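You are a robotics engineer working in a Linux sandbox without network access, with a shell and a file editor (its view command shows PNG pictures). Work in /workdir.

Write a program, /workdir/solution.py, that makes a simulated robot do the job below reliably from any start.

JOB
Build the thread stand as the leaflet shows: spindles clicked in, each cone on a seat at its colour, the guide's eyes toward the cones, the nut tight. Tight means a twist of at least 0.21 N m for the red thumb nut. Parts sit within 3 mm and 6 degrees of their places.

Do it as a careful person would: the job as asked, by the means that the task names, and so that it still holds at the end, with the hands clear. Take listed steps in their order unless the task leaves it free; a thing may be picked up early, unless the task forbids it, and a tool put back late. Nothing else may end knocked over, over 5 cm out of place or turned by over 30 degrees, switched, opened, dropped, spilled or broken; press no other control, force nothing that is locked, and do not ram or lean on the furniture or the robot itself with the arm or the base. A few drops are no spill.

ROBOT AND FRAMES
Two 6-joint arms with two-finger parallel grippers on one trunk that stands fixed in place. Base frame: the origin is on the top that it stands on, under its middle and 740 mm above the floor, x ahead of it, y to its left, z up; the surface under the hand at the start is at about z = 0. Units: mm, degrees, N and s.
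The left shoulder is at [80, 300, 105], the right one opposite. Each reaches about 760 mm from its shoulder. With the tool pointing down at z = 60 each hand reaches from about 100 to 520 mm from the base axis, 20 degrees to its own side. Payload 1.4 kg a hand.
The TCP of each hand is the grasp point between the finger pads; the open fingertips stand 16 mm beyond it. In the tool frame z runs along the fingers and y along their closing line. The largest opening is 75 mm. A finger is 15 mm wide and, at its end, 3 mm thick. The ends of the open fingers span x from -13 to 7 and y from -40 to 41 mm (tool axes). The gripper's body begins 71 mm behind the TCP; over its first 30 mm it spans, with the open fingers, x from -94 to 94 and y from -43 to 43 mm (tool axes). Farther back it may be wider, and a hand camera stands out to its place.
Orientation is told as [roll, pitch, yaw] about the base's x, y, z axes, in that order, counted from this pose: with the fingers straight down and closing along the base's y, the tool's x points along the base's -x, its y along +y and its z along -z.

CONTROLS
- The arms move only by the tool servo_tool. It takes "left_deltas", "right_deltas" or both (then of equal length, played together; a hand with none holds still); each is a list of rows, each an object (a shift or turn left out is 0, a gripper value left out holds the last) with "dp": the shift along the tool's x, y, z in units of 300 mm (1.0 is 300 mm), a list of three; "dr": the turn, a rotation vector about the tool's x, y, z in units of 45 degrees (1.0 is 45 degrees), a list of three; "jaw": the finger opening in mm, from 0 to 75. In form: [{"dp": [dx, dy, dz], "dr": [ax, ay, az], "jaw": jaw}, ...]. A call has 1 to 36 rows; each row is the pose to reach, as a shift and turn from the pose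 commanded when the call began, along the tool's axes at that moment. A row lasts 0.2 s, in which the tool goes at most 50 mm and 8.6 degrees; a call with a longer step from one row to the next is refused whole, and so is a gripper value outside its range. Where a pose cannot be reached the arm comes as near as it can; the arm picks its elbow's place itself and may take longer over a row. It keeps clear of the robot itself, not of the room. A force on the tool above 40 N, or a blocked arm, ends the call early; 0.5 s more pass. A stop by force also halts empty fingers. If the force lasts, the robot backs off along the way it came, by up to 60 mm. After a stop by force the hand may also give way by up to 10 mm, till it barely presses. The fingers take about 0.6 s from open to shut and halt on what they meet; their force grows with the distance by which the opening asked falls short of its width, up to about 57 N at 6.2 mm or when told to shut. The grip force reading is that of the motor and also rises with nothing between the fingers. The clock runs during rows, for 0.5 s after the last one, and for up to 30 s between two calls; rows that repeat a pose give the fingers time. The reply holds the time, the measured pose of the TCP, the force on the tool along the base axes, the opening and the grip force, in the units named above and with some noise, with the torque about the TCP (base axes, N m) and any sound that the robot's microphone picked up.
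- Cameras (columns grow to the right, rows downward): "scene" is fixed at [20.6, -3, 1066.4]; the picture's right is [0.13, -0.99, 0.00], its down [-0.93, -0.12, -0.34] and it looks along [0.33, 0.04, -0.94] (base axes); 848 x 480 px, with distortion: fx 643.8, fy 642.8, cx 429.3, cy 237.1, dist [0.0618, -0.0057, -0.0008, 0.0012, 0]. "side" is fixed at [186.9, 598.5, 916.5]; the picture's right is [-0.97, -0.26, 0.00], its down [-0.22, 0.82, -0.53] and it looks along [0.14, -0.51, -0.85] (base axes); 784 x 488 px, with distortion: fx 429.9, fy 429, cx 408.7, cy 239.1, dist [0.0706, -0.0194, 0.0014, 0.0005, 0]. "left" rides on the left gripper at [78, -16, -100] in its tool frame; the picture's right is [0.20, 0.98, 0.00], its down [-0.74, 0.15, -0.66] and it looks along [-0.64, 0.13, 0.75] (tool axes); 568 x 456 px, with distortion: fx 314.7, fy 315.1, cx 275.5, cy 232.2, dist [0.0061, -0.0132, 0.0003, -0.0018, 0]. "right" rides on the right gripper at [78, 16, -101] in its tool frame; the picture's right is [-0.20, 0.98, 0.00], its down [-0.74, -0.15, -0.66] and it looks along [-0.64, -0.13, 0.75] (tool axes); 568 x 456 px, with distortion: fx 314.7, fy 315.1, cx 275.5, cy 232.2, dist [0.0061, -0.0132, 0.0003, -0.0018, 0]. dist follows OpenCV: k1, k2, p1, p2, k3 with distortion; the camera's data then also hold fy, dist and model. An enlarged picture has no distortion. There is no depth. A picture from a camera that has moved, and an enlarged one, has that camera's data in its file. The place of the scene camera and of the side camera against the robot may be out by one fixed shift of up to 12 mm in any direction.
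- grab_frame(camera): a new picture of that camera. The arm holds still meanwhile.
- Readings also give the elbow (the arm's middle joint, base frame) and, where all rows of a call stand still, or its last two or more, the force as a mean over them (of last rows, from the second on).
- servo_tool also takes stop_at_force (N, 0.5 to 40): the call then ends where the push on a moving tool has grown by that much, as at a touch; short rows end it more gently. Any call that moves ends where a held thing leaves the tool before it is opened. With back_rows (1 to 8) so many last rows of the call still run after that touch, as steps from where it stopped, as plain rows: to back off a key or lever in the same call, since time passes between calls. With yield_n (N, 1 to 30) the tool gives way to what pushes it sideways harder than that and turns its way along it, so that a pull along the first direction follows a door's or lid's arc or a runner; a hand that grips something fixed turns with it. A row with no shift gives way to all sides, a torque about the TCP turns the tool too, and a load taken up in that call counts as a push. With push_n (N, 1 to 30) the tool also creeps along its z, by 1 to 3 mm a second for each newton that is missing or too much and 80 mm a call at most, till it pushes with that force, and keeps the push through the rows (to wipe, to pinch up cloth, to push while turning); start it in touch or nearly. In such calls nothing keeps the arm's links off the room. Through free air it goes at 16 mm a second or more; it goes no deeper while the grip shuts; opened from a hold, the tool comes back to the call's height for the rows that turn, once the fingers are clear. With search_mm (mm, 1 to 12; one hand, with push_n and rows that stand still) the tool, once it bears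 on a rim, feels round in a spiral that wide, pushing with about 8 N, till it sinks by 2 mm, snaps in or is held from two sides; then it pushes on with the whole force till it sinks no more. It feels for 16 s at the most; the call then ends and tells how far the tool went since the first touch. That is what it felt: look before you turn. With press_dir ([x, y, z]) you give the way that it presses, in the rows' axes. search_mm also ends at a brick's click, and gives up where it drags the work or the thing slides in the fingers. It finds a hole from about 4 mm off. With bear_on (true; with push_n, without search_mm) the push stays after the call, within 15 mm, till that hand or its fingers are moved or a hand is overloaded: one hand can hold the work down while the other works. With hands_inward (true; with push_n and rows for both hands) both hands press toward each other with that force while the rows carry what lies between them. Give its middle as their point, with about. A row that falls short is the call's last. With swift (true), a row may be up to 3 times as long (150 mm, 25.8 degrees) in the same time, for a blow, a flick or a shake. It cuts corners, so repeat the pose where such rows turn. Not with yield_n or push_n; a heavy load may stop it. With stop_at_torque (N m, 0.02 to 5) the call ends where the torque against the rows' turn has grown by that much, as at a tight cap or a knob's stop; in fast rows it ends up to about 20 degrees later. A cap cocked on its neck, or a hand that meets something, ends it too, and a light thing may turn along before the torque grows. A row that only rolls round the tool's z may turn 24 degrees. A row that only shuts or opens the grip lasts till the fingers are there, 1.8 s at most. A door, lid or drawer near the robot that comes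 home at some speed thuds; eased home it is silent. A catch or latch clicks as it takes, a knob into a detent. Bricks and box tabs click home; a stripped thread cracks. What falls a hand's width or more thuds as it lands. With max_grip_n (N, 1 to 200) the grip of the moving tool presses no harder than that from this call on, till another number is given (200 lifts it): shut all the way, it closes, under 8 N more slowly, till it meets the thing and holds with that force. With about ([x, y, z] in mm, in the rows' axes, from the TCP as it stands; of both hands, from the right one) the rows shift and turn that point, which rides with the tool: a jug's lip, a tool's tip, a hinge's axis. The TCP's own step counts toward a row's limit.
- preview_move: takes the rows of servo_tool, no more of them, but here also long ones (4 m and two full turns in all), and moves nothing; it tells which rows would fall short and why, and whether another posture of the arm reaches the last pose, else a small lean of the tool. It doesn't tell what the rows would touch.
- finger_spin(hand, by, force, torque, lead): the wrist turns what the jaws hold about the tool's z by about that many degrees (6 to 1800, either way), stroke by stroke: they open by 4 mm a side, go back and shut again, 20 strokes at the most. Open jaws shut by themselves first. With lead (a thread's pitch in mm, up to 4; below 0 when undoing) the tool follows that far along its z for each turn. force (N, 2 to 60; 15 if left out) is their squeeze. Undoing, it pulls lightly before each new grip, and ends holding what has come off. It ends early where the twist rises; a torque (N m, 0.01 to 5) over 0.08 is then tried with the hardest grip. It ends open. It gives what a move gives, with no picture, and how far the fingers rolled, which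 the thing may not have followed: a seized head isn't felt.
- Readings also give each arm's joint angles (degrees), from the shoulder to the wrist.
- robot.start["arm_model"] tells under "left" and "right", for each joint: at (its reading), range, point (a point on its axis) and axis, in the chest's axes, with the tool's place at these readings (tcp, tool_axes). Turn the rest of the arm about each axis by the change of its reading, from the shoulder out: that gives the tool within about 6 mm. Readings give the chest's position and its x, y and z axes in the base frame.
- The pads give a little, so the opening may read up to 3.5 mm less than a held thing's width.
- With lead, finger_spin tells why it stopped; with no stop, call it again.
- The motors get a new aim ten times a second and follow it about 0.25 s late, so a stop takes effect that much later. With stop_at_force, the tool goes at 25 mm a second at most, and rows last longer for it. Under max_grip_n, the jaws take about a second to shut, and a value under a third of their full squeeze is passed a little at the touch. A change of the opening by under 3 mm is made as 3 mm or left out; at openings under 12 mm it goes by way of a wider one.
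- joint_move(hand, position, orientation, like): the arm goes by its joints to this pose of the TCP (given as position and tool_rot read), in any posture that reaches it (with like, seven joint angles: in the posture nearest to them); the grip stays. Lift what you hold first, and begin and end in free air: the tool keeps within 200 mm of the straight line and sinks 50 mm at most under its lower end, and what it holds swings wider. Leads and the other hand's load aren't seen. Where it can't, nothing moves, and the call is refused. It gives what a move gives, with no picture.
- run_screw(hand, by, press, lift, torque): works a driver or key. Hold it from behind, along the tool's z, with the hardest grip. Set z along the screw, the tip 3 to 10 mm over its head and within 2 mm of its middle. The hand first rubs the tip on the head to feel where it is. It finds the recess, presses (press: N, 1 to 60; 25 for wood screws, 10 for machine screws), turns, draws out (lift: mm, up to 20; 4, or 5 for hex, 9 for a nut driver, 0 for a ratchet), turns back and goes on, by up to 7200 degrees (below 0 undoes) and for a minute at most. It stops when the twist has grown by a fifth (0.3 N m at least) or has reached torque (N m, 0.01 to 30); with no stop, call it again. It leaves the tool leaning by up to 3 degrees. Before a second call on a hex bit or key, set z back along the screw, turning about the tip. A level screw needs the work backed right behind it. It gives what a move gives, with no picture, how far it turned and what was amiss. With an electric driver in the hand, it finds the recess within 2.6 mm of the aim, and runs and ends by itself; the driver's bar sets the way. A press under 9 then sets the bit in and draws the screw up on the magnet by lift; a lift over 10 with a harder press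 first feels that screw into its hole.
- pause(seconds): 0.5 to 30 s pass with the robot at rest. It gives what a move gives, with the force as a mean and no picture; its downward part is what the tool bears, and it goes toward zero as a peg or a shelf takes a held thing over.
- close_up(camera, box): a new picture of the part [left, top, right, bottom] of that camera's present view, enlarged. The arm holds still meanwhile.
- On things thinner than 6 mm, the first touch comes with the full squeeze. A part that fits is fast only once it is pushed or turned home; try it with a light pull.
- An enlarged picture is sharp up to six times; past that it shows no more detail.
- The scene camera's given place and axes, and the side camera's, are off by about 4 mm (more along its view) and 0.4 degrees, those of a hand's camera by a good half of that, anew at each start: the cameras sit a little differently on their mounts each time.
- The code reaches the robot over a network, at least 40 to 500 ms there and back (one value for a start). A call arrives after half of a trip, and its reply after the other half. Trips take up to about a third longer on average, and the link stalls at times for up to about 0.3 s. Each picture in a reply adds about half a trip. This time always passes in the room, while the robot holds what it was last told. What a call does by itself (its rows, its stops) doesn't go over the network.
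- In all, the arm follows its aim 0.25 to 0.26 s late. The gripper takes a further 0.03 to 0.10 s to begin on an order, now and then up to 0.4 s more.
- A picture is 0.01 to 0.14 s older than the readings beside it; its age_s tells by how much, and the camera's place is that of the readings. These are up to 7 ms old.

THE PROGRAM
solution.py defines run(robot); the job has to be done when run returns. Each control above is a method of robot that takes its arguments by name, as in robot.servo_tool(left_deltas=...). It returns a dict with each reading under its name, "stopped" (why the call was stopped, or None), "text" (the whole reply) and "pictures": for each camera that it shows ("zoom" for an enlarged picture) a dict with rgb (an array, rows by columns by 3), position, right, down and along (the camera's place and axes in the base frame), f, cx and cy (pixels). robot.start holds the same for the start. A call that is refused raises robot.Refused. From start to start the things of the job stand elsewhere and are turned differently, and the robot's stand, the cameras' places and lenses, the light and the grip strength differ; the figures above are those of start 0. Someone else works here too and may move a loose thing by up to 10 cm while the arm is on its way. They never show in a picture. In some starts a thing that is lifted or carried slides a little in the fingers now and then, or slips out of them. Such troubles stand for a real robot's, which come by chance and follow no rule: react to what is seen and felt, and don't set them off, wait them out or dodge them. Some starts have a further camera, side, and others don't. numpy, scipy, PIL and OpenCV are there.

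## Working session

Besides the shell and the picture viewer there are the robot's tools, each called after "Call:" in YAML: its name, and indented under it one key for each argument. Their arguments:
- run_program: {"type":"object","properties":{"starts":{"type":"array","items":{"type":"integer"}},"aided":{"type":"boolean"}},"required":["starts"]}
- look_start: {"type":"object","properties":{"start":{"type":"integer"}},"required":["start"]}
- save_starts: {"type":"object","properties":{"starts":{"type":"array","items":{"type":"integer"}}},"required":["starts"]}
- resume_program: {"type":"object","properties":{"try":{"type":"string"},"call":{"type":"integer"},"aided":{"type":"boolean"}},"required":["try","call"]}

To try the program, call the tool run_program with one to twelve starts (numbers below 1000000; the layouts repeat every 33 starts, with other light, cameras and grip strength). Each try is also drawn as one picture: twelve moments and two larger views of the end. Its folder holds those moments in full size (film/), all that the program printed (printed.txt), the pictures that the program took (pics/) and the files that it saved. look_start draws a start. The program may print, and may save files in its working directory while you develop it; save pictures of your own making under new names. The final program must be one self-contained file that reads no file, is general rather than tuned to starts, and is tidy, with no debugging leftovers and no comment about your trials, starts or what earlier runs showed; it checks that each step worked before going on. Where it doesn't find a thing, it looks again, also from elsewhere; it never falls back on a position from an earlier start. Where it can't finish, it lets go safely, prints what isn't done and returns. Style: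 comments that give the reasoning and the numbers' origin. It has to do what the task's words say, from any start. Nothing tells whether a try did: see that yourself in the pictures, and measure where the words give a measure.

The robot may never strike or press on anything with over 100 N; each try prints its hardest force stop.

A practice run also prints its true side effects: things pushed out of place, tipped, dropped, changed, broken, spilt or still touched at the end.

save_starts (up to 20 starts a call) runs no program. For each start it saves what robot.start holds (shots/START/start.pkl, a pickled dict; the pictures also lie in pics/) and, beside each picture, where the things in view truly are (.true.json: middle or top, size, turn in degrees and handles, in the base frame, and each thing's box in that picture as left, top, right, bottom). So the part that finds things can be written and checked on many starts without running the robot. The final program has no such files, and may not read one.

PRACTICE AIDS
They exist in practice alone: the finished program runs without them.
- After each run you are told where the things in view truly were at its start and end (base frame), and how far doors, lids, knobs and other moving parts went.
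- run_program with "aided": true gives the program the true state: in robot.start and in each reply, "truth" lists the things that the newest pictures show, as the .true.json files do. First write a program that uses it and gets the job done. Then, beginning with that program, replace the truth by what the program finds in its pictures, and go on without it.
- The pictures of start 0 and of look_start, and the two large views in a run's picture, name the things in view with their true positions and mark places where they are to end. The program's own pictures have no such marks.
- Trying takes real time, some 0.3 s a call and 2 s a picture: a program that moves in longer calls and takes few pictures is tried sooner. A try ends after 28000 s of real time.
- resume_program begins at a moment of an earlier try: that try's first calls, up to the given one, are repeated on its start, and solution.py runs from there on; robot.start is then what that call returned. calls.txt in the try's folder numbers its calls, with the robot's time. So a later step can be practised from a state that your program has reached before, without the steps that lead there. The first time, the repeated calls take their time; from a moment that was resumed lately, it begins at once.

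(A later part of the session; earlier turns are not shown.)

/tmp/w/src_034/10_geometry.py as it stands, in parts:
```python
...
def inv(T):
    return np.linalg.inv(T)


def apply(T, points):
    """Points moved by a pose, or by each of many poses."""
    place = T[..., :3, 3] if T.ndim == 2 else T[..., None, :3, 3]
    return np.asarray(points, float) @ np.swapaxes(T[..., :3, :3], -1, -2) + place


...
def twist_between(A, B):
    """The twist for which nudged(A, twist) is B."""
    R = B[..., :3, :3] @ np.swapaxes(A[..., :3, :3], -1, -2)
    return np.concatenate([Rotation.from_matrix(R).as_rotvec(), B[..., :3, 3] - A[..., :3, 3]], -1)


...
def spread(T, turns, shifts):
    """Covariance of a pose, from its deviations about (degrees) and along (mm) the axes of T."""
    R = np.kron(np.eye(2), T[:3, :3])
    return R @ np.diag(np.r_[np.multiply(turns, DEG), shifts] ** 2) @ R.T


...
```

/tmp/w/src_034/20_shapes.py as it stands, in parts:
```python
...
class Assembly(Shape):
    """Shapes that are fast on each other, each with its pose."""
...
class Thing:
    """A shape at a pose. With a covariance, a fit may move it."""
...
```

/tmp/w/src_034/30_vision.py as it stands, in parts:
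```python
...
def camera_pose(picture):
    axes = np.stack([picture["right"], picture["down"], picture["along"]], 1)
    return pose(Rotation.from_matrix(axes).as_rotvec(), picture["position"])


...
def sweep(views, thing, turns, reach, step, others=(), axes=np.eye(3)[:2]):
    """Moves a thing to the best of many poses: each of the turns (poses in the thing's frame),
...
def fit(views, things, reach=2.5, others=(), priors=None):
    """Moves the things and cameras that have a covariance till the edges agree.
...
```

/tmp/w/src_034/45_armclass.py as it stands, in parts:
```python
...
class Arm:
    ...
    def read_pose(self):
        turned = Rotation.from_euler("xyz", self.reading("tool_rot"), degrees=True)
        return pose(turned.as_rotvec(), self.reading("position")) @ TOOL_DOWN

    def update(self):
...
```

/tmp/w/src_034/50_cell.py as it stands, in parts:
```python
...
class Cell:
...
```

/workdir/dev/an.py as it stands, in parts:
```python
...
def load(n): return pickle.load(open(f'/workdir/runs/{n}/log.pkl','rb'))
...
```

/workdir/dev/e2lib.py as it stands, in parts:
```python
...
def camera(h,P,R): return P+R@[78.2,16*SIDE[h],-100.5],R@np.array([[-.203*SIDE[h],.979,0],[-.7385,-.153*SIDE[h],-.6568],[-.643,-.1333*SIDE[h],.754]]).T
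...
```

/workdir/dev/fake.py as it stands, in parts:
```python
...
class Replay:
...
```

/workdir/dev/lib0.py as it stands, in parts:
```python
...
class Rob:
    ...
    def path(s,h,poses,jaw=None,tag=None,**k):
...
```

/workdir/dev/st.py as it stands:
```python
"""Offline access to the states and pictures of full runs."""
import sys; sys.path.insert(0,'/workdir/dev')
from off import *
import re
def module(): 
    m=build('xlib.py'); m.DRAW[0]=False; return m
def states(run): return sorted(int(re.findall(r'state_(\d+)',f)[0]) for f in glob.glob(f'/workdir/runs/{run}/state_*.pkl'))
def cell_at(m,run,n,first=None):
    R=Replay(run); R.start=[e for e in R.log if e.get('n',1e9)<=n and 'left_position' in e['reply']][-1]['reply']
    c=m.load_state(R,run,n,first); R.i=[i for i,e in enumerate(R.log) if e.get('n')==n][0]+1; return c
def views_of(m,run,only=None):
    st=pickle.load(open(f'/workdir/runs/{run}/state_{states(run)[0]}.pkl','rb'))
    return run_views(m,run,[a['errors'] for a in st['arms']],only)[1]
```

```bash
cd /workdir; cat > /tmp/w/a2.py <<'EOF'
import sys; sys.path.insert(0,'/workdir/dev')
from st import *
m=module()
for run in sys.argv[1:]:
    R=Replay(run); c=m.Cell(R); out=[]
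    for e in R.log:
        if 'refused' in e: continue
        if 'left_position' in e['reply']:
            c.reply=e['reply']; [a.update() for a in c.arms]; last=e
        if e['reply']['pictures'] and e['args']['camera'] in ('left','right'):
            a=c.arms[e['args']['camera']=='right']; p=list(e['reply']['pictures'].values())[0]
            t=m.twist_between(a.read_pose()@a.mount,m.camera_pose(p)); out.append((e['n'],np.linalg.norm(t[:3])/m.DEG,np.linalg.norm(t[3:]),e['name']))
    print(run,len(out),'median',np.median([o[1:3] for o in out],0),[(o[0],round(o[1],2),round(o[2],1)) for o in out if o[1]>0.15 or o[2]>0.5])
EOF
python3 /tmp/w/a2.py 034_start55 034_start75 034_start54; grep -E "^\[(138|139|140|141|142)\]" runs/034_start55/notes.txt | cut -c1-400 | head -20; python3 - <<'EOF'
import pickle
L=pickle.load(open('/workdir/runs/034_start55/log.pkl','rb'))['log']
for e in L:
    if e.get('n') in (139,140,142): print(e['reply']['text'][:900], {k:v for k,v in e['args'].items() if 'deltas' not in k}, [{a:b for a,b in p.items()} for p in e['reply']['pictures'].values()])
EOF
```

```text
034_start55 339 median [0.1  1.15] [(11, np.float64(0.12), np.float64(0.7)), (14, np.float64(0.1), np.float64(1.1)), (16, np.float64(0.09), np.float64(1.1)), (18, np.float64(0.11), np.float64(1.0)), (25, np.float64(0.08), np.float64(1.8)), (27, np.float64(0.09), np.float64(1.3)), (29, np.float64(0.15), np.float64(1.3)), (34, np.float64(0.09), np.float64(0.6)), (36, np.float64(0.11), np.float64(0.8)), (38, np.float64(0.05), np.float64(0.8)), (40, np.float64(0.09), np.float64(1.0)), (42, np.float64(0.05), np.float64(1.1)), (46, np.float64(0.05), np.float64(0.7)), (48, np.float64(0.05), np.float64(1.6)), (50, np.float64(0.08), np.float64(0.7)), (55, np.float64(0.09), np.float64(1.7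)), (63, np.float64(0.13), np.float64(0.7)), (65, np.float64(0.11), np.float64(0.7)), (67, np.float64(0.16), np.float64(0.7)), (69, np.float64(0.08), np.float64(0.6)), (71, np.float64(0.06), np.float64(0.6)), (77, np.float64(0.06), np.float64(1.6)), (79, np.float64(0.11), np.float64(1.5)), (81, np.float64(0.15), np.float64(1.2)), (83, np.float64(0.05), np.float64(1.3)), (87, np.float64(0.04), np.float64(0.8)), (89, np.float64(0.07), np.float64(1.6)), (94, np.float64(0.08), np.float64(0.6)), (101, np.float64(0.11), np.float64(0.6)), (102, np.float64(0.08), np.float64(0.9)), (105, np.float64(0.06), np.float64(1.1)), (106, np.float64(0.06), np.float64(1.0)), (114, np.float64(0.11), np.float64(0.9)), (115, np.float64(0.1), np.float64(1.3)), (121, np.float64(0.09), np.float64(0.7)), (122, np.float64(0.13), np.float64(1.3)), (136, np.float64(0.08), np.float64(0.9)), (140, np.float64(0.05), np.float64(0.7)), (148, np.float64(0.1), np.float64(0.5)), (150, np.float64(0.08), np.float64(0.8)), (152, np.float64(0.09), np.float64(1.4)), (154, np.float64(0.08), np.float64(1.9)), (156, np.float64(0.13), np.float64(2.0)), (158, np.float64(0.05), np.float64(1.4)), (160, np.float64(0.09), np.float64(1.2)), (162, np.float64(0.04), np.float64(0.7)), (164, np.float64(0.1), np.float64(1.1)), (167, np.float64(0.04), np.float64(0.9)), (172, np.float64(0.1), np.float64(1.1)), (174, np.float64(0.09), np.float64(1.2)), (176, np.float64(0.1), np.float64(1.0)), (192, np.float64(0.05), np.float64(1.5)), (194, np.float64(0.06), np.float64(1.6)), (196, np.float64(0.08), np.float64(1.3)), (198, np.float64(0.04), np.float64(1.4)), (200, np.float64(0.14), np.float64(1.1)), (202, np.float64(0.15), np.float64(1.4)), (204, np.float64(0.22), np.float64(1.8)), (207, np.float64(0.06), np.float64(0.5)), (209, np.float64(0.08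), np.float64(1.3)), (211, np.float64(0.12), np.float64(1.0)), (213, np.float64(0.07), np.float64(0.6)), (215, np.float64(0.1), np.float64(0.8)), (218, np.float64(0.12), np.float64(0.5)), (222, np.float64(0.1), np.float64(0.6)), (226, np.float64(0.13), np.float64(0.8)), (228, np.float64(0.12), np.float64(1.0)), (231, np.float64(0.08), np.float64(0.7)), (233, np.float64(0.09), np.float64(0.5)), (235, np.float64(0.1), np.float64(0.6)), (238, np.float64(0.09), np.float64(0.8)), (241, np.float64(0.14), np.float64(0.9)), (243, np.float64(0.05), np.float64(1.6)), (245, np.float64(0.1), np.float64(1.4)), (247, np.float64(0.07), np.float64(1.9)), (249, np.float64(0.12), np.float64(1.4)), (251, np.float64(0.07), np.float64(1.0)), (253, np.float64(0.05), np.float64(1.5)), (255, np.float64(0.14), np.float64(1.7)), (257, np.float64(0.38), np.float64(2.9)), (259, np.float64(0.37), np.float64(2.4)), (261, np.float64(0.15), np.float64(1.6)), (263, np.float64(0.09), np.float64(2.1)), (265, np.float64(0.11), np.float64(1.2)), (268, np.float64(0.05), np.float64(0.7)), (270, np.float64(0.14), np.float64(1.6)), (272, np.float64(0.05), np.float64(0.8)), (274, np.float64(0.08), np.float64(0.8)), (282, np.float64(0.1), np.float64(0.7)), (283, np.float64(0.08), np.float64(1.4)), (291, np.float64(0.1), np.float64(0.7)), (292, np.float64(0.12), np.float64(1.5)), (306, np.float64(0.07), np.float64(0.6)), (310, np.float64(0.08), np.float64(0.9)), (314, np.float64(0.11), np.float64(1.7)), (316, np.float64(0.1), np.float64(1.6)), (318, np.float64(0.05), np.float64(1.4)), (320, np.float64(0.09), np.float64(1.4)), (322, np.float64(0.12), np.float64(1.7)), (324, np.float64(0.04), np.float64(1.9)), (326, np.float64(0.12), np.float64(1.3)), (328, np.float64(0.13), np.float64(1.5)), (330, np.float64(0.11),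 np.float64(1.3)), (336, np.float64(0.11), np.float64(1.6)), (340, np.float64(0.15), np.float64(0.8)), (342, np.float64(0.1), np.float64(0.7)), (344, np.float64(0.1), np.float64(0.7)), (346, np.float64(0.1), np.float64(0.7)), (350, np.float64(0.11), np.float64(0.8)), (352, np.float64(0.11), np.float64(1.0)), (354, np.float64(0.28), np.float64(0.9)), (356, np.float64(0.13), np.float64(1.0)), (358, np.float64(0.13), np.float64(0.6)), (360, np.float64(0.14), np.float64(1.0)), (362, np.float64(0.1), np.float64(0.9)), (364, np.float64(0.12), np.float64(0.9)), (367, np.float64(0.08), np.float64(1.2)), (369, np.float64(0.12), np.float64(1.4)), (371, np.float64(0.14), np.float64(1.4)), (373, np.float64(0.07), np.float64(1.7)), (375, np.float64(0.08), np.float64(1.6)), (377, np.float64(0.11), np.float64(1.8)), (379, np.float64(0.09), np.float64(1.1)), (383, np.float64(0.13), np.float64(0.9)), (385, np.float64(0.11), np.float64(2.8)), (387, np.float64(0.1), np.float64(1.3)), (389, np.float64(0.13), np.float64(0.7)), (391, np.float64(0.56), np.float64(4.8)), (394, np.float64(0.03), np.float64(0.8)), (396, np.float64(0.11), np.float64(1.3)), (400, np.float64(0.08), np.float64(1.6)), (402, np.float64(0.03), np.float64(1.3)), (404, np.float64(0.11), np.float64(1.2)), (406, np.float64(0.09), np.float64(1.9)), (408, np.float64(0.13), np.float64(1.6)), (410, np.float64(0.12), np.float64(1.4)), (412, np.float64(0.09), np.float64(1.6)), (414, np.float64(0.15), np.float64(1.5)), (416, np.float64(0.09), np.float64(1.6)), (418, np.float64(0.43), np.float64(2.4)), (424, np.float64(0.1), np.float64(1.1)), (426, np.float64(0.1), np.float64(1.0)), (428, np.float64(0.13), np.float64(1.2)), (430, np.float64(0.11), np.float64(0.9)), (432, np.float64(0.14), np.float64(0.6)), (438, np.float64(0.11), np.float64(0.8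)), (440, np.float64(0.12), np.float64(1.0)), (442, np.float64(0.14), np.float64(1.3)), (445, np.float64(0.1), np.float64(0.8)), (447, np.float64(0.11), np.float64(0.5)), (449, np.float64(0.1), np.float64(0.8)), (451, np.float64(0.13), np.float64(0.8)), (455, np.float64(0.1), np.float64(1.9)), (457, np.float64(0.07), np.float64(1.8)), (459, np.float64(0.08), np.float64(1.8)), (461, np.float64(0.15), np.float64(1.6)), (463, np.float64(0.16), np.float64(1.3)), (465, np.float64(0.15), np.float64(1.6)), (467, np.float64(0.11), np.float64(1.2)), (469, np.float64(0.06), np.float64(0.6)), (473, np.float64(0.1), np.float64(1.3)), (475, np.float64(0.13), np.float64(1.6)), (481, np.float64(0.08), np.float64(1.3)), (487, np.float64(0.11), np.float64(1.2)), (489, np.float64(0.14), np.float64(1.1)), (491, np.float64(0.08), np.float64(1.4)), (493, np.float64(0.06), np.float64(1.5)), (495, np.float64(0.16), np.float64(1.4)), (497, np.float64(0.1), np.float64(1.1)), (499, np.float64(0.15), np.float64(1.6)), (501, np.float64(0.1), np.float64(1.6)), (503, np.float64(0.21), np.float64(1.9)), (505, np.float64(0.12), np.float64(1.0)), (512, np.float64(0.1), np.float64(0.9)), (514, np.float64(0.09), np.float64(0.8)), (516, np.float64(0.07), np.float64(0.6)), (518, np.float64(0.08), np.float64(0.6)), (520, np.float64(0.04), np.float64(1.0)), (522, np.float64(0.11), np.float64(1.4)), (524, np.float64(0.07), np.float64(0.7)), (526, np.float64(0.08), np.float64(0.6)), (529, np.float64(0.12), np.float64(0.9)), (531, np.float64(0.12), np.float64(0.6)), (533, np.float64(0.1), np.float64(0.8)), (535, np.float64(0.09), np.float64(0.7)), (539, np.float64(0.09), np.float64(0.9)), (544, np.float64(0.05), np.float64(1.5)), (546, np.float64(0.06), np.float64(0.7)), (548, np.float64(0.08), np.float64(0.8)),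 (550, np.float64(0.13), np.float64(0.9)), (552, np.float64(0.06), np.float64(0.6)), (554, np.float64(0.18), np.float64(0.8)), (556, np.float64(0.08), np.float64(1.0)), (559, np.float64(0.11), np.float64(1.7)), (561, np.float64(0.09), np.float64(2.0)), (563, np.float64(0.07), np.float64(1.3)), (565, np.float64(0.14), np.float64(1.7)), (569, np.float64(0.11), np.float64(1.4)), (571, np.float64(0.15), np.float64(1.4)), (573, np.float64(0.04), np.float64(1.2)), (576, np.float64(0.12), np.float64(1.7)), (580, np.float64(0.13), np.float64(1.1)), (582, np.float64(0.15), np.float64(1.0)), (584, np.float64(0.08), np.float64(1.2)), (586, np.float64(0.14), np.float64(1.3)), (588, np.float64(0.1), np.float64(1.7)), (590, np.float64(0.04), np.float64(1.6)), (593, np.float64(0.11), np.float64(1.6)), (595, np.float64(0.14), np.float64(1.7)), (597, np.float64(0.07), np.float64(1.5)), (599, np.float64(0.03), np.float64(1.7)), (602, np.float64(0.08), np.float64(1.0)), (606, np.float64(0.1), np.float64(1.0)), (608, np.float64(0.11), np.float64(1.8)), (610, np.float64(0.1), np.float64(1.1)), (612, np.float64(0.14), np.float64(1.0)), (614, np.float64(0.16), np.float64(1.2)), (616, np.float64(0.1), np.float64(1.2)), (618, np.float64(0.11), np.float64(1.3)), (620, np.float64(0.14), np.float64(1.3)), (622, np.float64(0.15), np.float64(1.5)), (624, np.float64(0.13), np.float64(1.6)), (627, np.float64(0.11), np.float64(1.2)), (631, np.float64(0.13), np.float64(1.2)), (633, np.float64(0.12), np.float64(1.3)), (635, np.float64(0.07), np.float64(1.6)), (637, np.float64(0.11), np.float64(1.4)), (639, np.float64(0.08), np.float64(1.6)), (641, np.float64(0.11), np.float64(1.4)), (643, np.float64(0.1), np.float64(1.8)), (645, np.float64(0.13), np.float64(1.5)), (647, np.float64(0.14), np.float64(1.5)),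 (650, np.float64(0.06), np.float64(1.2)), (652, np.float64(0.16), np.float64(1.7)), (655, np.float64(0.07), np.float64(1.4)), (657, np.float64(0.11), np.float64(1.4)), (663, np.float64(0.15), np.float64(1.3)), (665, np.float64(0.05), np.float64(1.3)), (667, np.float64(0.13), np.float64(1.2)), (669, np.float64(0.1), np.float64(1.4)), (671, np.float64(0.13), np.float64(1.3)), (673, np.float64(0.09), np.float64(1.9)), (675, np.float64(0.09), np.float64(1.6)), (677, np.float64(0.09), np.float64(1.4)), (679, np.float64(0.11), np.float64(1.8)), (681, np.float64(0.15), np.float64(1.3)), (684, np.float64(0.13), np.float64(0.9)), (686, np.float64(0.18), np.float64(1.2)), (692, np.float64(0.09), np.float64(0.7)), (694, np.float64(0.12), np.float64(0.8)), (696, np.float64(0.09), np.float64(0.5)), (698, np.float64(0.08), np.float64(0.8)), (702, np.float64(0.1), np.float64(0.6)), (704, np.float64(0.12), np.float64(0.9)), (706, np.float64(0.09), np.float64(0.7)), (708, np.float64(0.11), np.float64(0.6)), (710, np.float64(0.13), np.float64(1.1)), (712, np.float64(0.15), np.float64(0.9)), (716, np.float64(0.11), np.float64(1.3)), (718, np.float64(0.12), np.float64(1.7)), (720, np.float64(0.1), np.float64(1.7)), (722, np.float64(0.12), np.float64(1.5)), (724, np.float64(0.13), np.float64(1.7)), (726, np.float64(0.1), np.float64(1.3)), (728, np.float64(0.17), np.float64(1.0)), (730, np.float64(0.02), np.float64(1.1)), (732, np.float64(0.12), np.float64(1.8)), (734, np.float64(0.09), np.float64(1.6)), (736, np.float64(0.13), np.float64(1.6)), (738, np.float64(0.05), np.float64(1.7)), (740, np.float64(0.05), np.float64(1.6)), (743, np.float64(0.06), np.float64(0.7)), (745, np.float64(0.12), np.float64(0.7)), (749, np.float64(0.13), np.float64(1.7)), (751, np.float64(0.06), np.float64(1.7)),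 (753, np.float64(0.06), np.float64(1.7)), (755, np.float64(0.12), np.float64(1.0)), (757, np.float64(0.16), np.float64(1.8)), (759, np.float64(0.07), np.float64(1.9)), (761, np.float64(0.12), np.float64(1.8)), (763, np.float64(0.06), np.float64(1.8)), (765, np.float64(0.11), np.float64(1.5)), (770, np.float64(0.11), np.float64(0.6)), (772, np.float64(0.1), np.float64(0.8)), (774, np.float64(0.06), np.float64(0.6)), (776, np.float64(0.11), np.float64(0.8)), (778, np.float64(0.11), np.float64(0.6)), (780, np.float64(0.08), np.float64(0.7)), (782, np.float64(0.11), np.float64(0.7)), (784, np.float64(0.1), np.float64(1.0)), (786, np.float64(0.12), np.float64(1.0)), (788, np.float64(0.08), np.float64(0.9)), (790, np.float64(0.07), np.float64(0.6)), (792, np.float64(0.12), np.float64(0.6)), (795, np.float64(0.12), np.float64(1.2)), (799, np.float64(0.08), np.float64(0.6)), (801, np.float64(0.13), np.float64(1.2)), (803, np.float64(0.09), np.float64(1.5)), (805, np.float64(0.15), np.float64(1.6)), (807, np.float64(0.06), np.float64(1.5)), (809, np.float64(0.19), np.float64(1.3)), (811, np.float64(0.13), np.float64(1.6)), (813, np.float64(0.06), np.float64(1.5)), (817, np.float64(0.04), np.float64(0.9)), (820, np.float64(0.11), np.float64(1.5)), (822, np.float64(0.11), np.float64(1.5)), (824, np.float64(0.13), np.float64(1.3)), (826, np.float64(0.13), np.float64(1.5)), (829, np.float64(0.15), np.float64(1.1))]
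034_start75 188 median [0.11 0.71] [(13, np.float64(0.17), np.float64(0.9)), (15, np.float64(0.19), np.float64(0.5)), (25, np.float64(0.19), np.float64(1.4)), (29, np.float64(0.07), np.float64(1.0)), (31, np.float64(0.6), np.float64(2.3)), (35, np.float64(0.05), np.float64(0.5)), (37, np.float64(0.14), np.float64(0.6)), (49, np.float64(0.17), np.float64(1.0)), (51, np.float64(0.08), np.float64(0.7)), (53, np.float64(0.2), np.float64(1.5)), (60, np.float64(0.08), np.float64(1.0)), (62, np.float64(0.18), np.float64(1.0)), (64, np.float64(0.1), np.float64(0.9)), (66, np.float64(0.14), np.float64(0.7)), (68, np.float64(0.15), np.float64(1.1)), (72, np.float64(0.14), np.float64(0.9)), (76, np.float64(0.14), np.float64(1.4)), (78, np.float64(0.15), np.float64(1.3)), (80, np.float64(0.19), np.float64(0.9)), (82, np.float64(0.11), np.float64(1.7)), (84, np.float64(0.06), np.float64(0.7)), (88, np.float64(0.22), np.float64(1.5)), (90, np.float64(0.19), np.float64(1.4)), (104, np.float64(0.08), np.float64(0.7)), (112, np.float64(0.1), np.float64(0.5)), (113, np.float64(0.06), np.float64(0.5)), (138, np.float64(0.08), np.float64(0.7)), (143, np.float64(0.08), np.float64(0.7)), (156, np.float64(0.15), np.float64(1.3)), (158, np.float64(0.11), np.float64(0.8)), (164, np.float64(0.16), np.float64(1.5)), (166, np.float64(0.13), np.float64(1.5)), (168, np.float64(0.15), np.float64(1.3)), (170, np.float64(0.21), np.float64(1.4)), (172, np.float64(0.19), np.float64(1.0)), (174, np.float64(0.19), np.float64(1.1)), (176, np.float64(0.21), np.float64(1.4)), (178, np.float64(0.11), np.float64(1.0)), (181, np.float64(0.04), np.float64(1.1)), (183, np.float64(0.22), np.float64(1.0)), (186, np.float64(0.04), np.float64(0.9)), (190, np.float64(0.15), np.float64(1.7)), (192, np.float64(0.17), np.float64(1.4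)), (194, np.float64(0.18), np.float64(1.7)), (196, np.float64(0.17), np.float64(1.7)), (198, np.float64(0.17), np.float64(1.5)), (200, np.float64(0.14), np.float64(1.1)), (202, np.float64(0.16), np.float64(1.2)), (204, np.float64(0.12), np.float64(1.1)), (206, np.float64(0.14), np.float64(1.7)), (208, np.float64(0.59), np.float64(3.5)), (210, np.float64(0.14), np.float64(1.8)), (214, np.float64(0.07), np.float64(0.7)), (216, np.float64(0.09), np.float64(1.6)), (219, np.float64(0.07), np.float64(0.6)), (221, np.float64(0.07), np.float64(1.0)), (229, np.float64(0.13), np.float64(0.9)), (240, np.float64(0.13), np.float64(0.9)), (257, np.float64(0.16), np.float64(1.0)), (275, np.float64(0.08), np.float64(0.5)), (287, np.float64(0.42), np.float64(1.3)), (303, np.float64(0.07), np.float64(0.6)), (304, np.float64(0.11), np.float64(0.6)), (322, np.float64(0.06), np.float64(0.7)), (325, np.float64(0.09), np.float64(0.9)), (327, np.float64(0.04), np.float64(0.8)), (332, np.float64(0.04), np.float64(0.5)), (345, np.float64(0.11), np.float64(0.9)), (347, np.float64(0.11), np.float64(0.7)), (352, np.float64(0.07), np.float64(0.6)), (366, np.float64(0.13), np.float64(1.4)), (368, np.float64(0.15), np.float64(1.0)), (386, np.float64(0.11), np.float64(0.6)), (388, np.float64(0.07), np.float64(0.7)), (409, np.float64(0.07), np.float64(1.1)), (411, np.float64(0.1), np.float64(1.1)), (417, np.float64(0.11), np.float64(0.5)), (429, np.float64(0.25), np.float64(1.0)), (431, np.float64(0.11), np.float64(0.8)), (433, np.float64(0.16), np.float64(0.7)), (453, np.float64(0.04), np.float64(0.9)), (455, np.float64(0.13), np.float64(0.8)), (460, np.float64(0.06), np.float64(0.6)), (473, np.float64(0.08), np.float64(0.6)), (475, np.float64(0.1), np.float64(0.8)), (477, np.float64(0.12), np.float64(0.8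)), (482, np.float64(0.11), np.float64(0.7)), (493, np.float64(0.14), np.float64(0.7)), (507, np.float64(0.19), np.float64(0.8)), (519, np.float64(0.11), np.float64(0.8)), (521, np.float64(0.14), np.float64(2.2)), (523, np.float64(0.14), np.float64(1.5)), (528, np.float64(0.14), np.float64(0.9)), (540, np.float64(0.14), np.float64(0.9)), (545, np.float64(0.09), np.float64(0.6)), (553, np.float64(0.05), np.float64(0.6)), (554, np.float64(0.04), np.float64(0.8)), (564, np.float64(0.07), np.float64(0.5)), (565, np.float64(0.13), np.float64(0.6)), (579, np.float64(0.07), np.float64(0.7)), (585, np.float64(0.09), np.float64(0.5)), (586, np.float64(0.13), np.float64(0.6)), (602, np.float64(0.07), np.float64(0.6)), (608, np.float64(0.11), np.float64(0.7)), (618, np.float64(0.07), np.float64(0.6)), (620, np.float64(0.08), np.float64(0.6)), (624, np.float64(0.15), np.float64(0.7)), (628, np.float64(0.1), np.float64(0.6)), (632, np.float64(0.2), np.float64(0.3)), (634, np.float64(0.12), np.float64(0.7)), (636, np.float64(0.1), np.float64(1.4)), (638, np.float64(0.16), np.float64(1.5)), (640, np.float64(0.09), np.float64(1.5)), (642, np.float64(0.15), np.float64(1.4)), (644, np.float64(0.12), np.float64(1.3)), (648, np.float64(0.08), np.float64(1.2)), (650, np.float64(0.14), np.float64(1.0)), (658, np.float64(0.15), np.float64(0.6)), (660, np.float64(0.06), np.float64(0.8)), (671, np.float64(0.04), np.float64(0.7)), (672, np.float64(0.05), np.float64(0.9)), (683, np.float64(0.08), np.float64(0.8)), (691, np.float64(0.06), np.float64(0.8)), (702, np.float64(0.13), np.float64(0.8)), (722, np.float64(0.18), np.float64(1.0)), (724, np.float64(0.17), np.float64(0.8)), (732, np.float64(0.15), np.float64(0.9)), (733, np.float64(0.08), np.float64(0.7)), (735, np.float64(0.12), np.float64(0.8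)), (736, np.float64(0.08), np.float64(0.8)), (749, np.float64(0.08), np.float64(0.6)), (771, np.float64(0.05), np.float64(0.5)), (810, np.float64(0.15), np.float64(0.3)), (813, np.float64(0.13), np.float64(1.2)), (815, np.float64(0.14), np.float64(1.2)), (824, np.float64(0.07), np.float64(0.7)), (847, np.float64(0.04), np.float64(0.6))]
034_start54 199 median [0.12 0.97] [(10, np.float64(0.06), np.float64(1.1)), (13, np.float64(0.19), np.float64(1.5)), (16, np.float64(0.15), np.float64(0.7)), (18, np.float64(0.06), np.float64(0.8)), (22, np.float64(0.11), np.float64(1.2)), (26, np.float64(0.2), np.float64(1.4)), (31, np.float64(0.12), np.float64(1.0)), (35, np.float64(0.05), np.float64(0.8)), (37, np.float64(0.05), np.float64(1.0)), (39, np.float64(0.09), np.float64(1.0)), (41, np.float64(0.17), np.float64(1.2)), (43, np.float64(0.11), np.float64(1.2)), (48, np.float64(0.17), np.float64(1.5)), (50, np.float64(0.15), np.float64(1.0)), (52, np.float64(0.15), np.float64(0.6)), (54, np.float64(0.15), np.float64(0.8)), (59, np.float64(0.11), np.float64(1.0)), (61, np.float64(0.12), np.float64(1.0)), (63, np.float64(0.14), np.float64(0.9)), (65, np.float64(0.12), np.float64(1.0)), (67, np.float64(0.04), np.float64(0.8)), (69, np.float64(0.13), np.float64(1.3)), (71, np.float64(0.1), np.float64(1.5)), (74, np.float64(0.03), np.float64(0.9)), (76, np.float64(0.1), np.float64(1.3)), (78, np.float64(0.15), np.float64(1.2)), (80, np.float64(0.17), np.float64(1.3)), (82, np.float64(0.13), np.float64(0.9)), (84, np.float64(0.16), np.float64(1.4)), (86, np.float64(0.16), np.float64(1.0)), (89, np.float64(0.05), np.float64(0.9)), (91, np.float64(0.06), np.float64(0.6)), (100, np.float64(0.18), np.float64(1.2)), (101, np.float64(0.13), np.float64(1.4)), (109, np.float64(0.23), np.float64(1.3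)), (110, np.float64(0.15), np.float64(1.3)), (122, np.float64(0.16), np.float64(1.1)), (126, np.float64(0.14), np.float64(1.3)), (128, np.float64(0.11), np.float64(1.1)), (135, np.float64(0.08), np.float64(1.1)), (136, np.float64(0.06), np.float64(0.5)), (141, np.float64(0.11), np.float64(1.1)), (142, np.float64(0.07), np.float64(0.6)), (155, np.float64(0.11), np.float64(1.1)), (161, np.float64(0.14), np.float64(0.7)), (169, np.float64(0.17), np.float64(1.0)), (170, np.float64(0.04), np.float64(0.9)), (172, np.float64(0.17), np.float64(0.6)), (173, np.float64(0.06), np.float64(0.9)), (184, np.float64(0.12), np.float64(0.6)), (187, np.float64(0.11), np.float64(0.8)), (195, np.float64(0.14), np.float64(0.7)), (196, np.float64(0.06), np.float64(0.9)), (199, np.float64(0.12), np.float64(0.8)), (200, np.float64(0.06), np.float64(0.9)), (210, np.float64(0.07), np.float64(0.8)), (213, np.float64(0.11), np.float64(0.8)), (215, np.float64(0.16), np.float64(0.7)), (223, np.float64(0.07), np.float64(0.9)), (226, np.float64(0.16), np.float64(0.8)), (227, np.float64(0.1), np.float64(0.9)), (236, np.float64(0.19), np.float64(0.7)), (249, np.float64(0.11), np.float64(0.9)), (250, np.float64(0.12), np.float64(1.3)), (254, np.float64(0.19), np.float64(0.9)), (255, np.float64(0.14), np.float64(1.2)), (264, np.float64(0.13), np.float64(1.2)), (265, np.float64(0.12), np.float64(1.0)), (268, np.float64(0.13), np.float64(1.3)), (269, np.float64(0.06), np.float64(1.1)), (279, np.float64(0.21), np.float64(1.9)), (286, np.float64(0.07), np.float64(0.5)), (292, np.float64(0.13), np.float64(0.6)), (303, np.float64(0.1), np.float64(0.6)), (312, np.float64(0.19), np.float64(0.8)), (323, np.float64(0.18), np.float64(0.9)), (326, np.float64(0.1), np.float64(0.9)), (328, np.float64(0.04), np.float64(1.3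)), (334, np.float64(0.2), np.float64(1.0)), (348, np.float64(0.18), np.float64(1.1)), (351, np.float64(0.04), np.float64(0.8)), (353, np.float64(0.06), np.float64(0.7)), (359, np.float64(0.18), np.float64(0.8)), (372, np.float64(0.11), np.float64(1.3)), (377, np.float64(0.06), np.float64(0.7)), (382, np.float64(0.14), np.float64(1.4)), (384, np.float64(0.1), np.float64(1.4)), (386, np.float64(0.07), np.float64(1.2)), (388, np.float64(0.17), np.float64(1.3)), (390, np.float64(0.15), np.float64(1.4)), (392, np.float64(0.19), np.float64(1.2)), (394, np.float64(0.12), np.float64(1.1)), (397, np.float64(0.17), np.float64(1.6)), (399, np.float64(0.14), np.float64(1.6)), (401, np.float64(0.12), np.float64(1.6)), (403, np.float64(0.06), np.float64(0.8)), (405, np.float64(0.15), np.float64(1.4)), (408, np.float64(0.17), np.float64(1.7)), (410, np.float64(0.03), np.float64(0.9)), (424, np.float64(0.17), np.float64(1.3)), (435, np.float64(0.24), np.float64(1.2)), (437, np.float64(0.15), np.float64(1.2)), (442, np.float64(0.12), np.float64(1.3)), (444, np.float64(0.1), np.float64(1.6)), (446, np.float64(0.15), np.float64(1.3)), (448, np.float64(0.13), np.float64(1.3)), (450, np.float64(0.17), np.float64(1.2)), (452, np.float64(0.14), np.float64(1.6)), (454, np.float64(0.15), np.float64(1.1)), (456, np.float64(0.11), np.float64(1.1)), (461, np.float64(0.07), np.float64(1.2)), (463, np.float64(0.14), np.float64(0.9)), (466, np.float64(0.15), np.float64(1.2)), (468, np.float64(0.14), np.float64(1.5)), (470, np.float64(0.16), np.float64(1.4)), (472, np.float64(0.15), np.float64(1.4)), (475, np.float64(0.14), np.float64(1.3)), (480, np.float64(0.15), np.float64(1.5)), (482, np.float64(0.16), np.float64(1.6)), (484, np.float64(0.16), np.float64(1.5)), (486, np.float64(0.19), np.float64(1.6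)), (488, np.float64(0.08), np.float64(1.8)), (490, np.float64(0.15), np.float64(1.6)), (492, np.float64(0.15), np.float64(1.1)), (494, np.float64(0.08), np.float64(1.2)), (496, np.float64(0.18), np.float64(1.6)), (498, np.float64(0.14), np.float64(1.2)), (500, np.float64(0.18), np.float64(1.2)), (503, np.float64(0.11), np.float64(1.3)), (505, np.float64(0.14), np.float64(1.1)), (507, np.float64(0.13), np.float64(1.1)), (511, np.float64(0.17), np.float64(0.9)), (513, np.float64(0.16), np.float64(1.3)), (523, np.float64(0.1), np.float64(0.6)), (524, np.float64(0.08), np.float64(0.8)), (541, np.float64(0.12), np.float64(0.7)), (546, np.float64(0.09), np.float64(0.9)), (548, np.float64(0.05), np.float64(0.6)), (555, np.float64(0.14), np.float64(0.7)), (573, np.float64(0.17), np.float64(0.7)), (575, np.float64(0.11), np.float64(0.7)), (585, np.float64(0.18), np.float64(1.3)), (597, np.float64(0.2), np.float64(0.9)), (601, np.float64(0.03), np.float64(0.7)), (603, np.float64(0.03), np.float64(0.7)), (608, np.float64(0.11), np.float64(0.9)), (620, np.float64(0.1), np.float64(0.8)), (623, np.float64(0.12), np.float64(1.1)), (625, np.float64(0.08), np.float64(1.0)), (631, np.float64(0.12), np.float64(1.4)), (643, np.float64(0.16), np.float64(1.0)), (653, np.float64(0.14), np.float64(0.5)), (654, np.float64(0.15), np.float64(1.2)), (664, np.float64(0.12), np.float64(0.9)), (665, np.float64(0.07), np.float64(1.4)), (674, np.float64(0.09), np.float64(0.7)), (680, np.float64(0.06), np.float64(1.1)), (682, np.float64(0.04), np.float64(0.9)), (693, np.float64(0.04), np.float64(0.6)), (704, np.float64(0.06), np.float64(0.8)), (711, np.float64(0.06), np.float64(0.9)), (712, np.float64(0.12), np.float64(0.5)), (722, np.float64(0.08), np.float64(1.0)), (734, np.float64(0.05), np.float64(0.7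)), (740, np.float64(0.19), np.float64(1.4)), (742, np.float64(0.17), np.float64(1.2)), (749, np.float64(0.08), np.float64(1.1)), (750, np.float64(0.09), np.float64(0.8)), (752, np.float64(0.2), np.float64(0.8)), (753, np.float64(0.13), np.float64(0.7)), (773, np.float64(0.17), np.float64(0.6)), (795, np.float64(0.11), np.float64(0.7)), (817, np.float64(0.15), np.float64(0.7)), (830, np.float64(0.14), np.float64(1.0)), (834, np.float64(0.11), np.float64(0.8)), (838, np.float64(0.1), np.float64(0.7)), (840, np.float64(0.04), np.float64(0.7)), (851, np.float64(0.14), np.float64(0.7)), (873, np.float64(0.18), np.float64(1.3)), (878, np.float64(0.19), np.float64(1.1))]
[138] STATE spindle clock 328
[138] PLAN spindle 0.58 [('right', 10, 10)]
[140] inspect <spindle [ 478.5 -457.6   11.3] lean 0.1 yaw -91.2 sup 0.88/115> rot[ 0.08 -0.1   0.  ] mm[ 7.75 -4.24  2.31] ov_008.jpg
[142] inspect <spindle [ 474.7 -457.4   11.6] lean 0.1 yaw -91.2 sup 0.28/37> rot[-0.02  0.05  0.  ] mm[-3.83  0.26  0.26] ov_009.jpg
[142] TROUBLE the spindle is not where it was line 2579, in fit_part
clock: 338.9
left_position: [247.8, 521.3, 325.4]
left_tool_rot: [0.0, -38.1, 52.5]
left_contact_force: [1.0, 0.5, -1.2]
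left_wrist_torque: [0.05, 0.0, -0.05]
left_gripper_width: 75.0
left_gripper_force: 0.0
left_joint angles: [-48.8, -5.7, 0.0, 65.8, 81.8, 92.2, 2.9]
left_elbow: [55.8, 295.0, 368.1]
right_position: [494.3, -456.3, 187.5]
right_tool_rot: [-3.8, -23.6, -13.4]
right_contact_force: [-9.6, 2.7, -8.7]
right_wrist_torque: [-0.27, -0.69, -0.05]
right_gripper_width: 25.5
right_gripper_force: 0.1
right_joint angles: [-18.7, 36.3, 0.0, 42.4, 77.5, 91.6, -4.9]
right_elbow: [226.9, -356.0, 317.9]
right joints allow a turn about the tool's z of: [120.0, -110.0]
chest position: [-0.1, 0.1, 104.9]
chest axes: [[1.0, 0.0, 0.0], [0.0, 1.0, 0.0], [0.0, 0.0, 1.0]] {} []
2.13 times; it has an f, cx and cy of its own {'camera': 'right', 'box': [135, 0, 399, 212]} [{'position': array([ 391.9, -408.6,  247.2]), 'right': array([0.4326, 0.9013, 0.021 ]), 'down': array([ 0.3737, -0.2004,  0.9056]), 'along': array([ 0.8205, -0.3839, -0.4236]), 'f': 670.2, 'cx': 300.8, 'cy': 496.0, 'age_s': 0.021}]
2.42 times; it has an f, cx and cy of its own {'camera': 'right', 'box': [158, 43, 391, 230]} [{'position': array([ 391.7, -411.3,  216.2]), 'right': array([0.4379, 0.899 , 0.0099]), 'down': array([ 0.4647, -0.2357,  0.8535]), 'along': array([ 0.7696, -0.3691, -0.521 ]), 'f': 761.9, 'cx': 285.3, 'cy': 458.4, 'age_s': 0.043}]
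```

```bash
cd /workdir; cat > /tmp/w/a3.py <<'EOF'
import sys; sys.path.insert(0,'/workdir/dev')
from st import *
m=module()
run='034_start55'
ns=(92,94,140,142,272,274,310)
V=views_of(m,run,ns)
c=cell_at(m,run,90)
rack=[t for t in c.things if t.name=='rack'][0]; mast=[t for t in c.things if t.name=='mast'][0]
sp=[t for t in c.things if t.name=='spindle']
for n in ns:
    v=V[n]; load=sp[(0 if n<100 else 1 if n<300 else 2):]
    A=m.Assembly([(t.shape,m.inv(rack.T)@t.T) for t in [*load,mast]])
    t=m.Thing('all',A,rack.T.copy())
    v.blockers+= [rack]
    s=m.sweep([v],t,m.KEYED,16,1.5)
    for r in (4,2.5):
        t.cov=m.spread(t.T,(3,3,3),(10,10,10)); m.fit([v],[t],r)
    print(n,round(s,2),round(t.support,2),t.seen,(m.twist_between(rack.T,t.T)[:3]/m.DEG).round(2),(m.apply(t.T@m.inv(rack.T),load[0].T[:3,3]+(0,0,90))-load[0].T[:3,3]-(0,0,90)).round(1),v.camera.T[:3,3].round(1))
EOF
python3 /tmp/w/a3.py; python3 - <<'EOF'
import json,glob
import pickle
for f in glob.glob('/workdir/shots/22/*.true.json')[:1]+glob.glob('/workdir/shots/22/pics/*scene*.true.json')[:1]:
    d=json.load(open(f)); d=d if isinstance(d,list) else d.get('things',d)
    for t in d: print(t['name'],t.get('centre'),t.get('yaw'))
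EOF
```

```text
92 0.69 0.93 195 [0.21 1.4  0.07] [-1.8 -0.1 -2. ] [ 399.4 -480.   245.7]
94 0.78 0.94 220 [0.23 0.91 0.16] [-1.1 -0.1 -2.4] [ 385.7 -473.9  217.6]
140 0.71 0.85 334 [-0.43 -0.87  0.06] [ 5.1 -3.2  6.1] [ 384.6 -413.9  245.2]
142 0.78 0.9 230 [0.8  1.48 0.49] [-0.4 -2.3 -2.9] [ 384.3 -414.3  215.5]
272 0.64 0.57 173 [-0.6  -0.29 -0.16] [-5.1  0.1 -3.6] [ 304.6 -329.2  182.2]
274 0.63 0.66 205 [1.33 1.25 0.67] [-10.1   3.7  -0.5] [ 326.  -326.   149.5]
310 0.54 0.95 216 [0.26 0.81 0.23] [-3.6  2.  -5.6] [ 491.5 -387.9  146.7]
thread stand base [247.0, -226.0, 20.0] 72.0
grey cone seat [229.0, -471.0, 17.0] -23.0
teal thread cone [160.0, 166.0, 50.0] -113.0
grey cone seat [317.0, -481.0, 17.0] 101.0
pink thread cone [416.0, 14.0, 50.0] 32.0
grey cone seat [168.0, -594.0, 17.0] -75.0
yellow thread cone [85.0, -74.0, 50.0] 134.0
grey cone seat [421.0, -335.0, 17.0] -10.0
purple thread cone [303.0, 54.0, 50.0] 95.0
grey cone seat [430.0, -581.0, 17.0] 11.0
black thread cone [257.0, 139.0, 50.0] 67.0
square mast [485.0, -615.0, 104.0] -90.0
thread guide bar [552.0, 78.0, 23.0] -83.0
steel spindle [485.0, -405.0, 57.0] 90.0
steel spindle [485.0, -447.0, 57.0] 90.0
steel spindle [485.0, -489.0, 57.0] 90.0
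```

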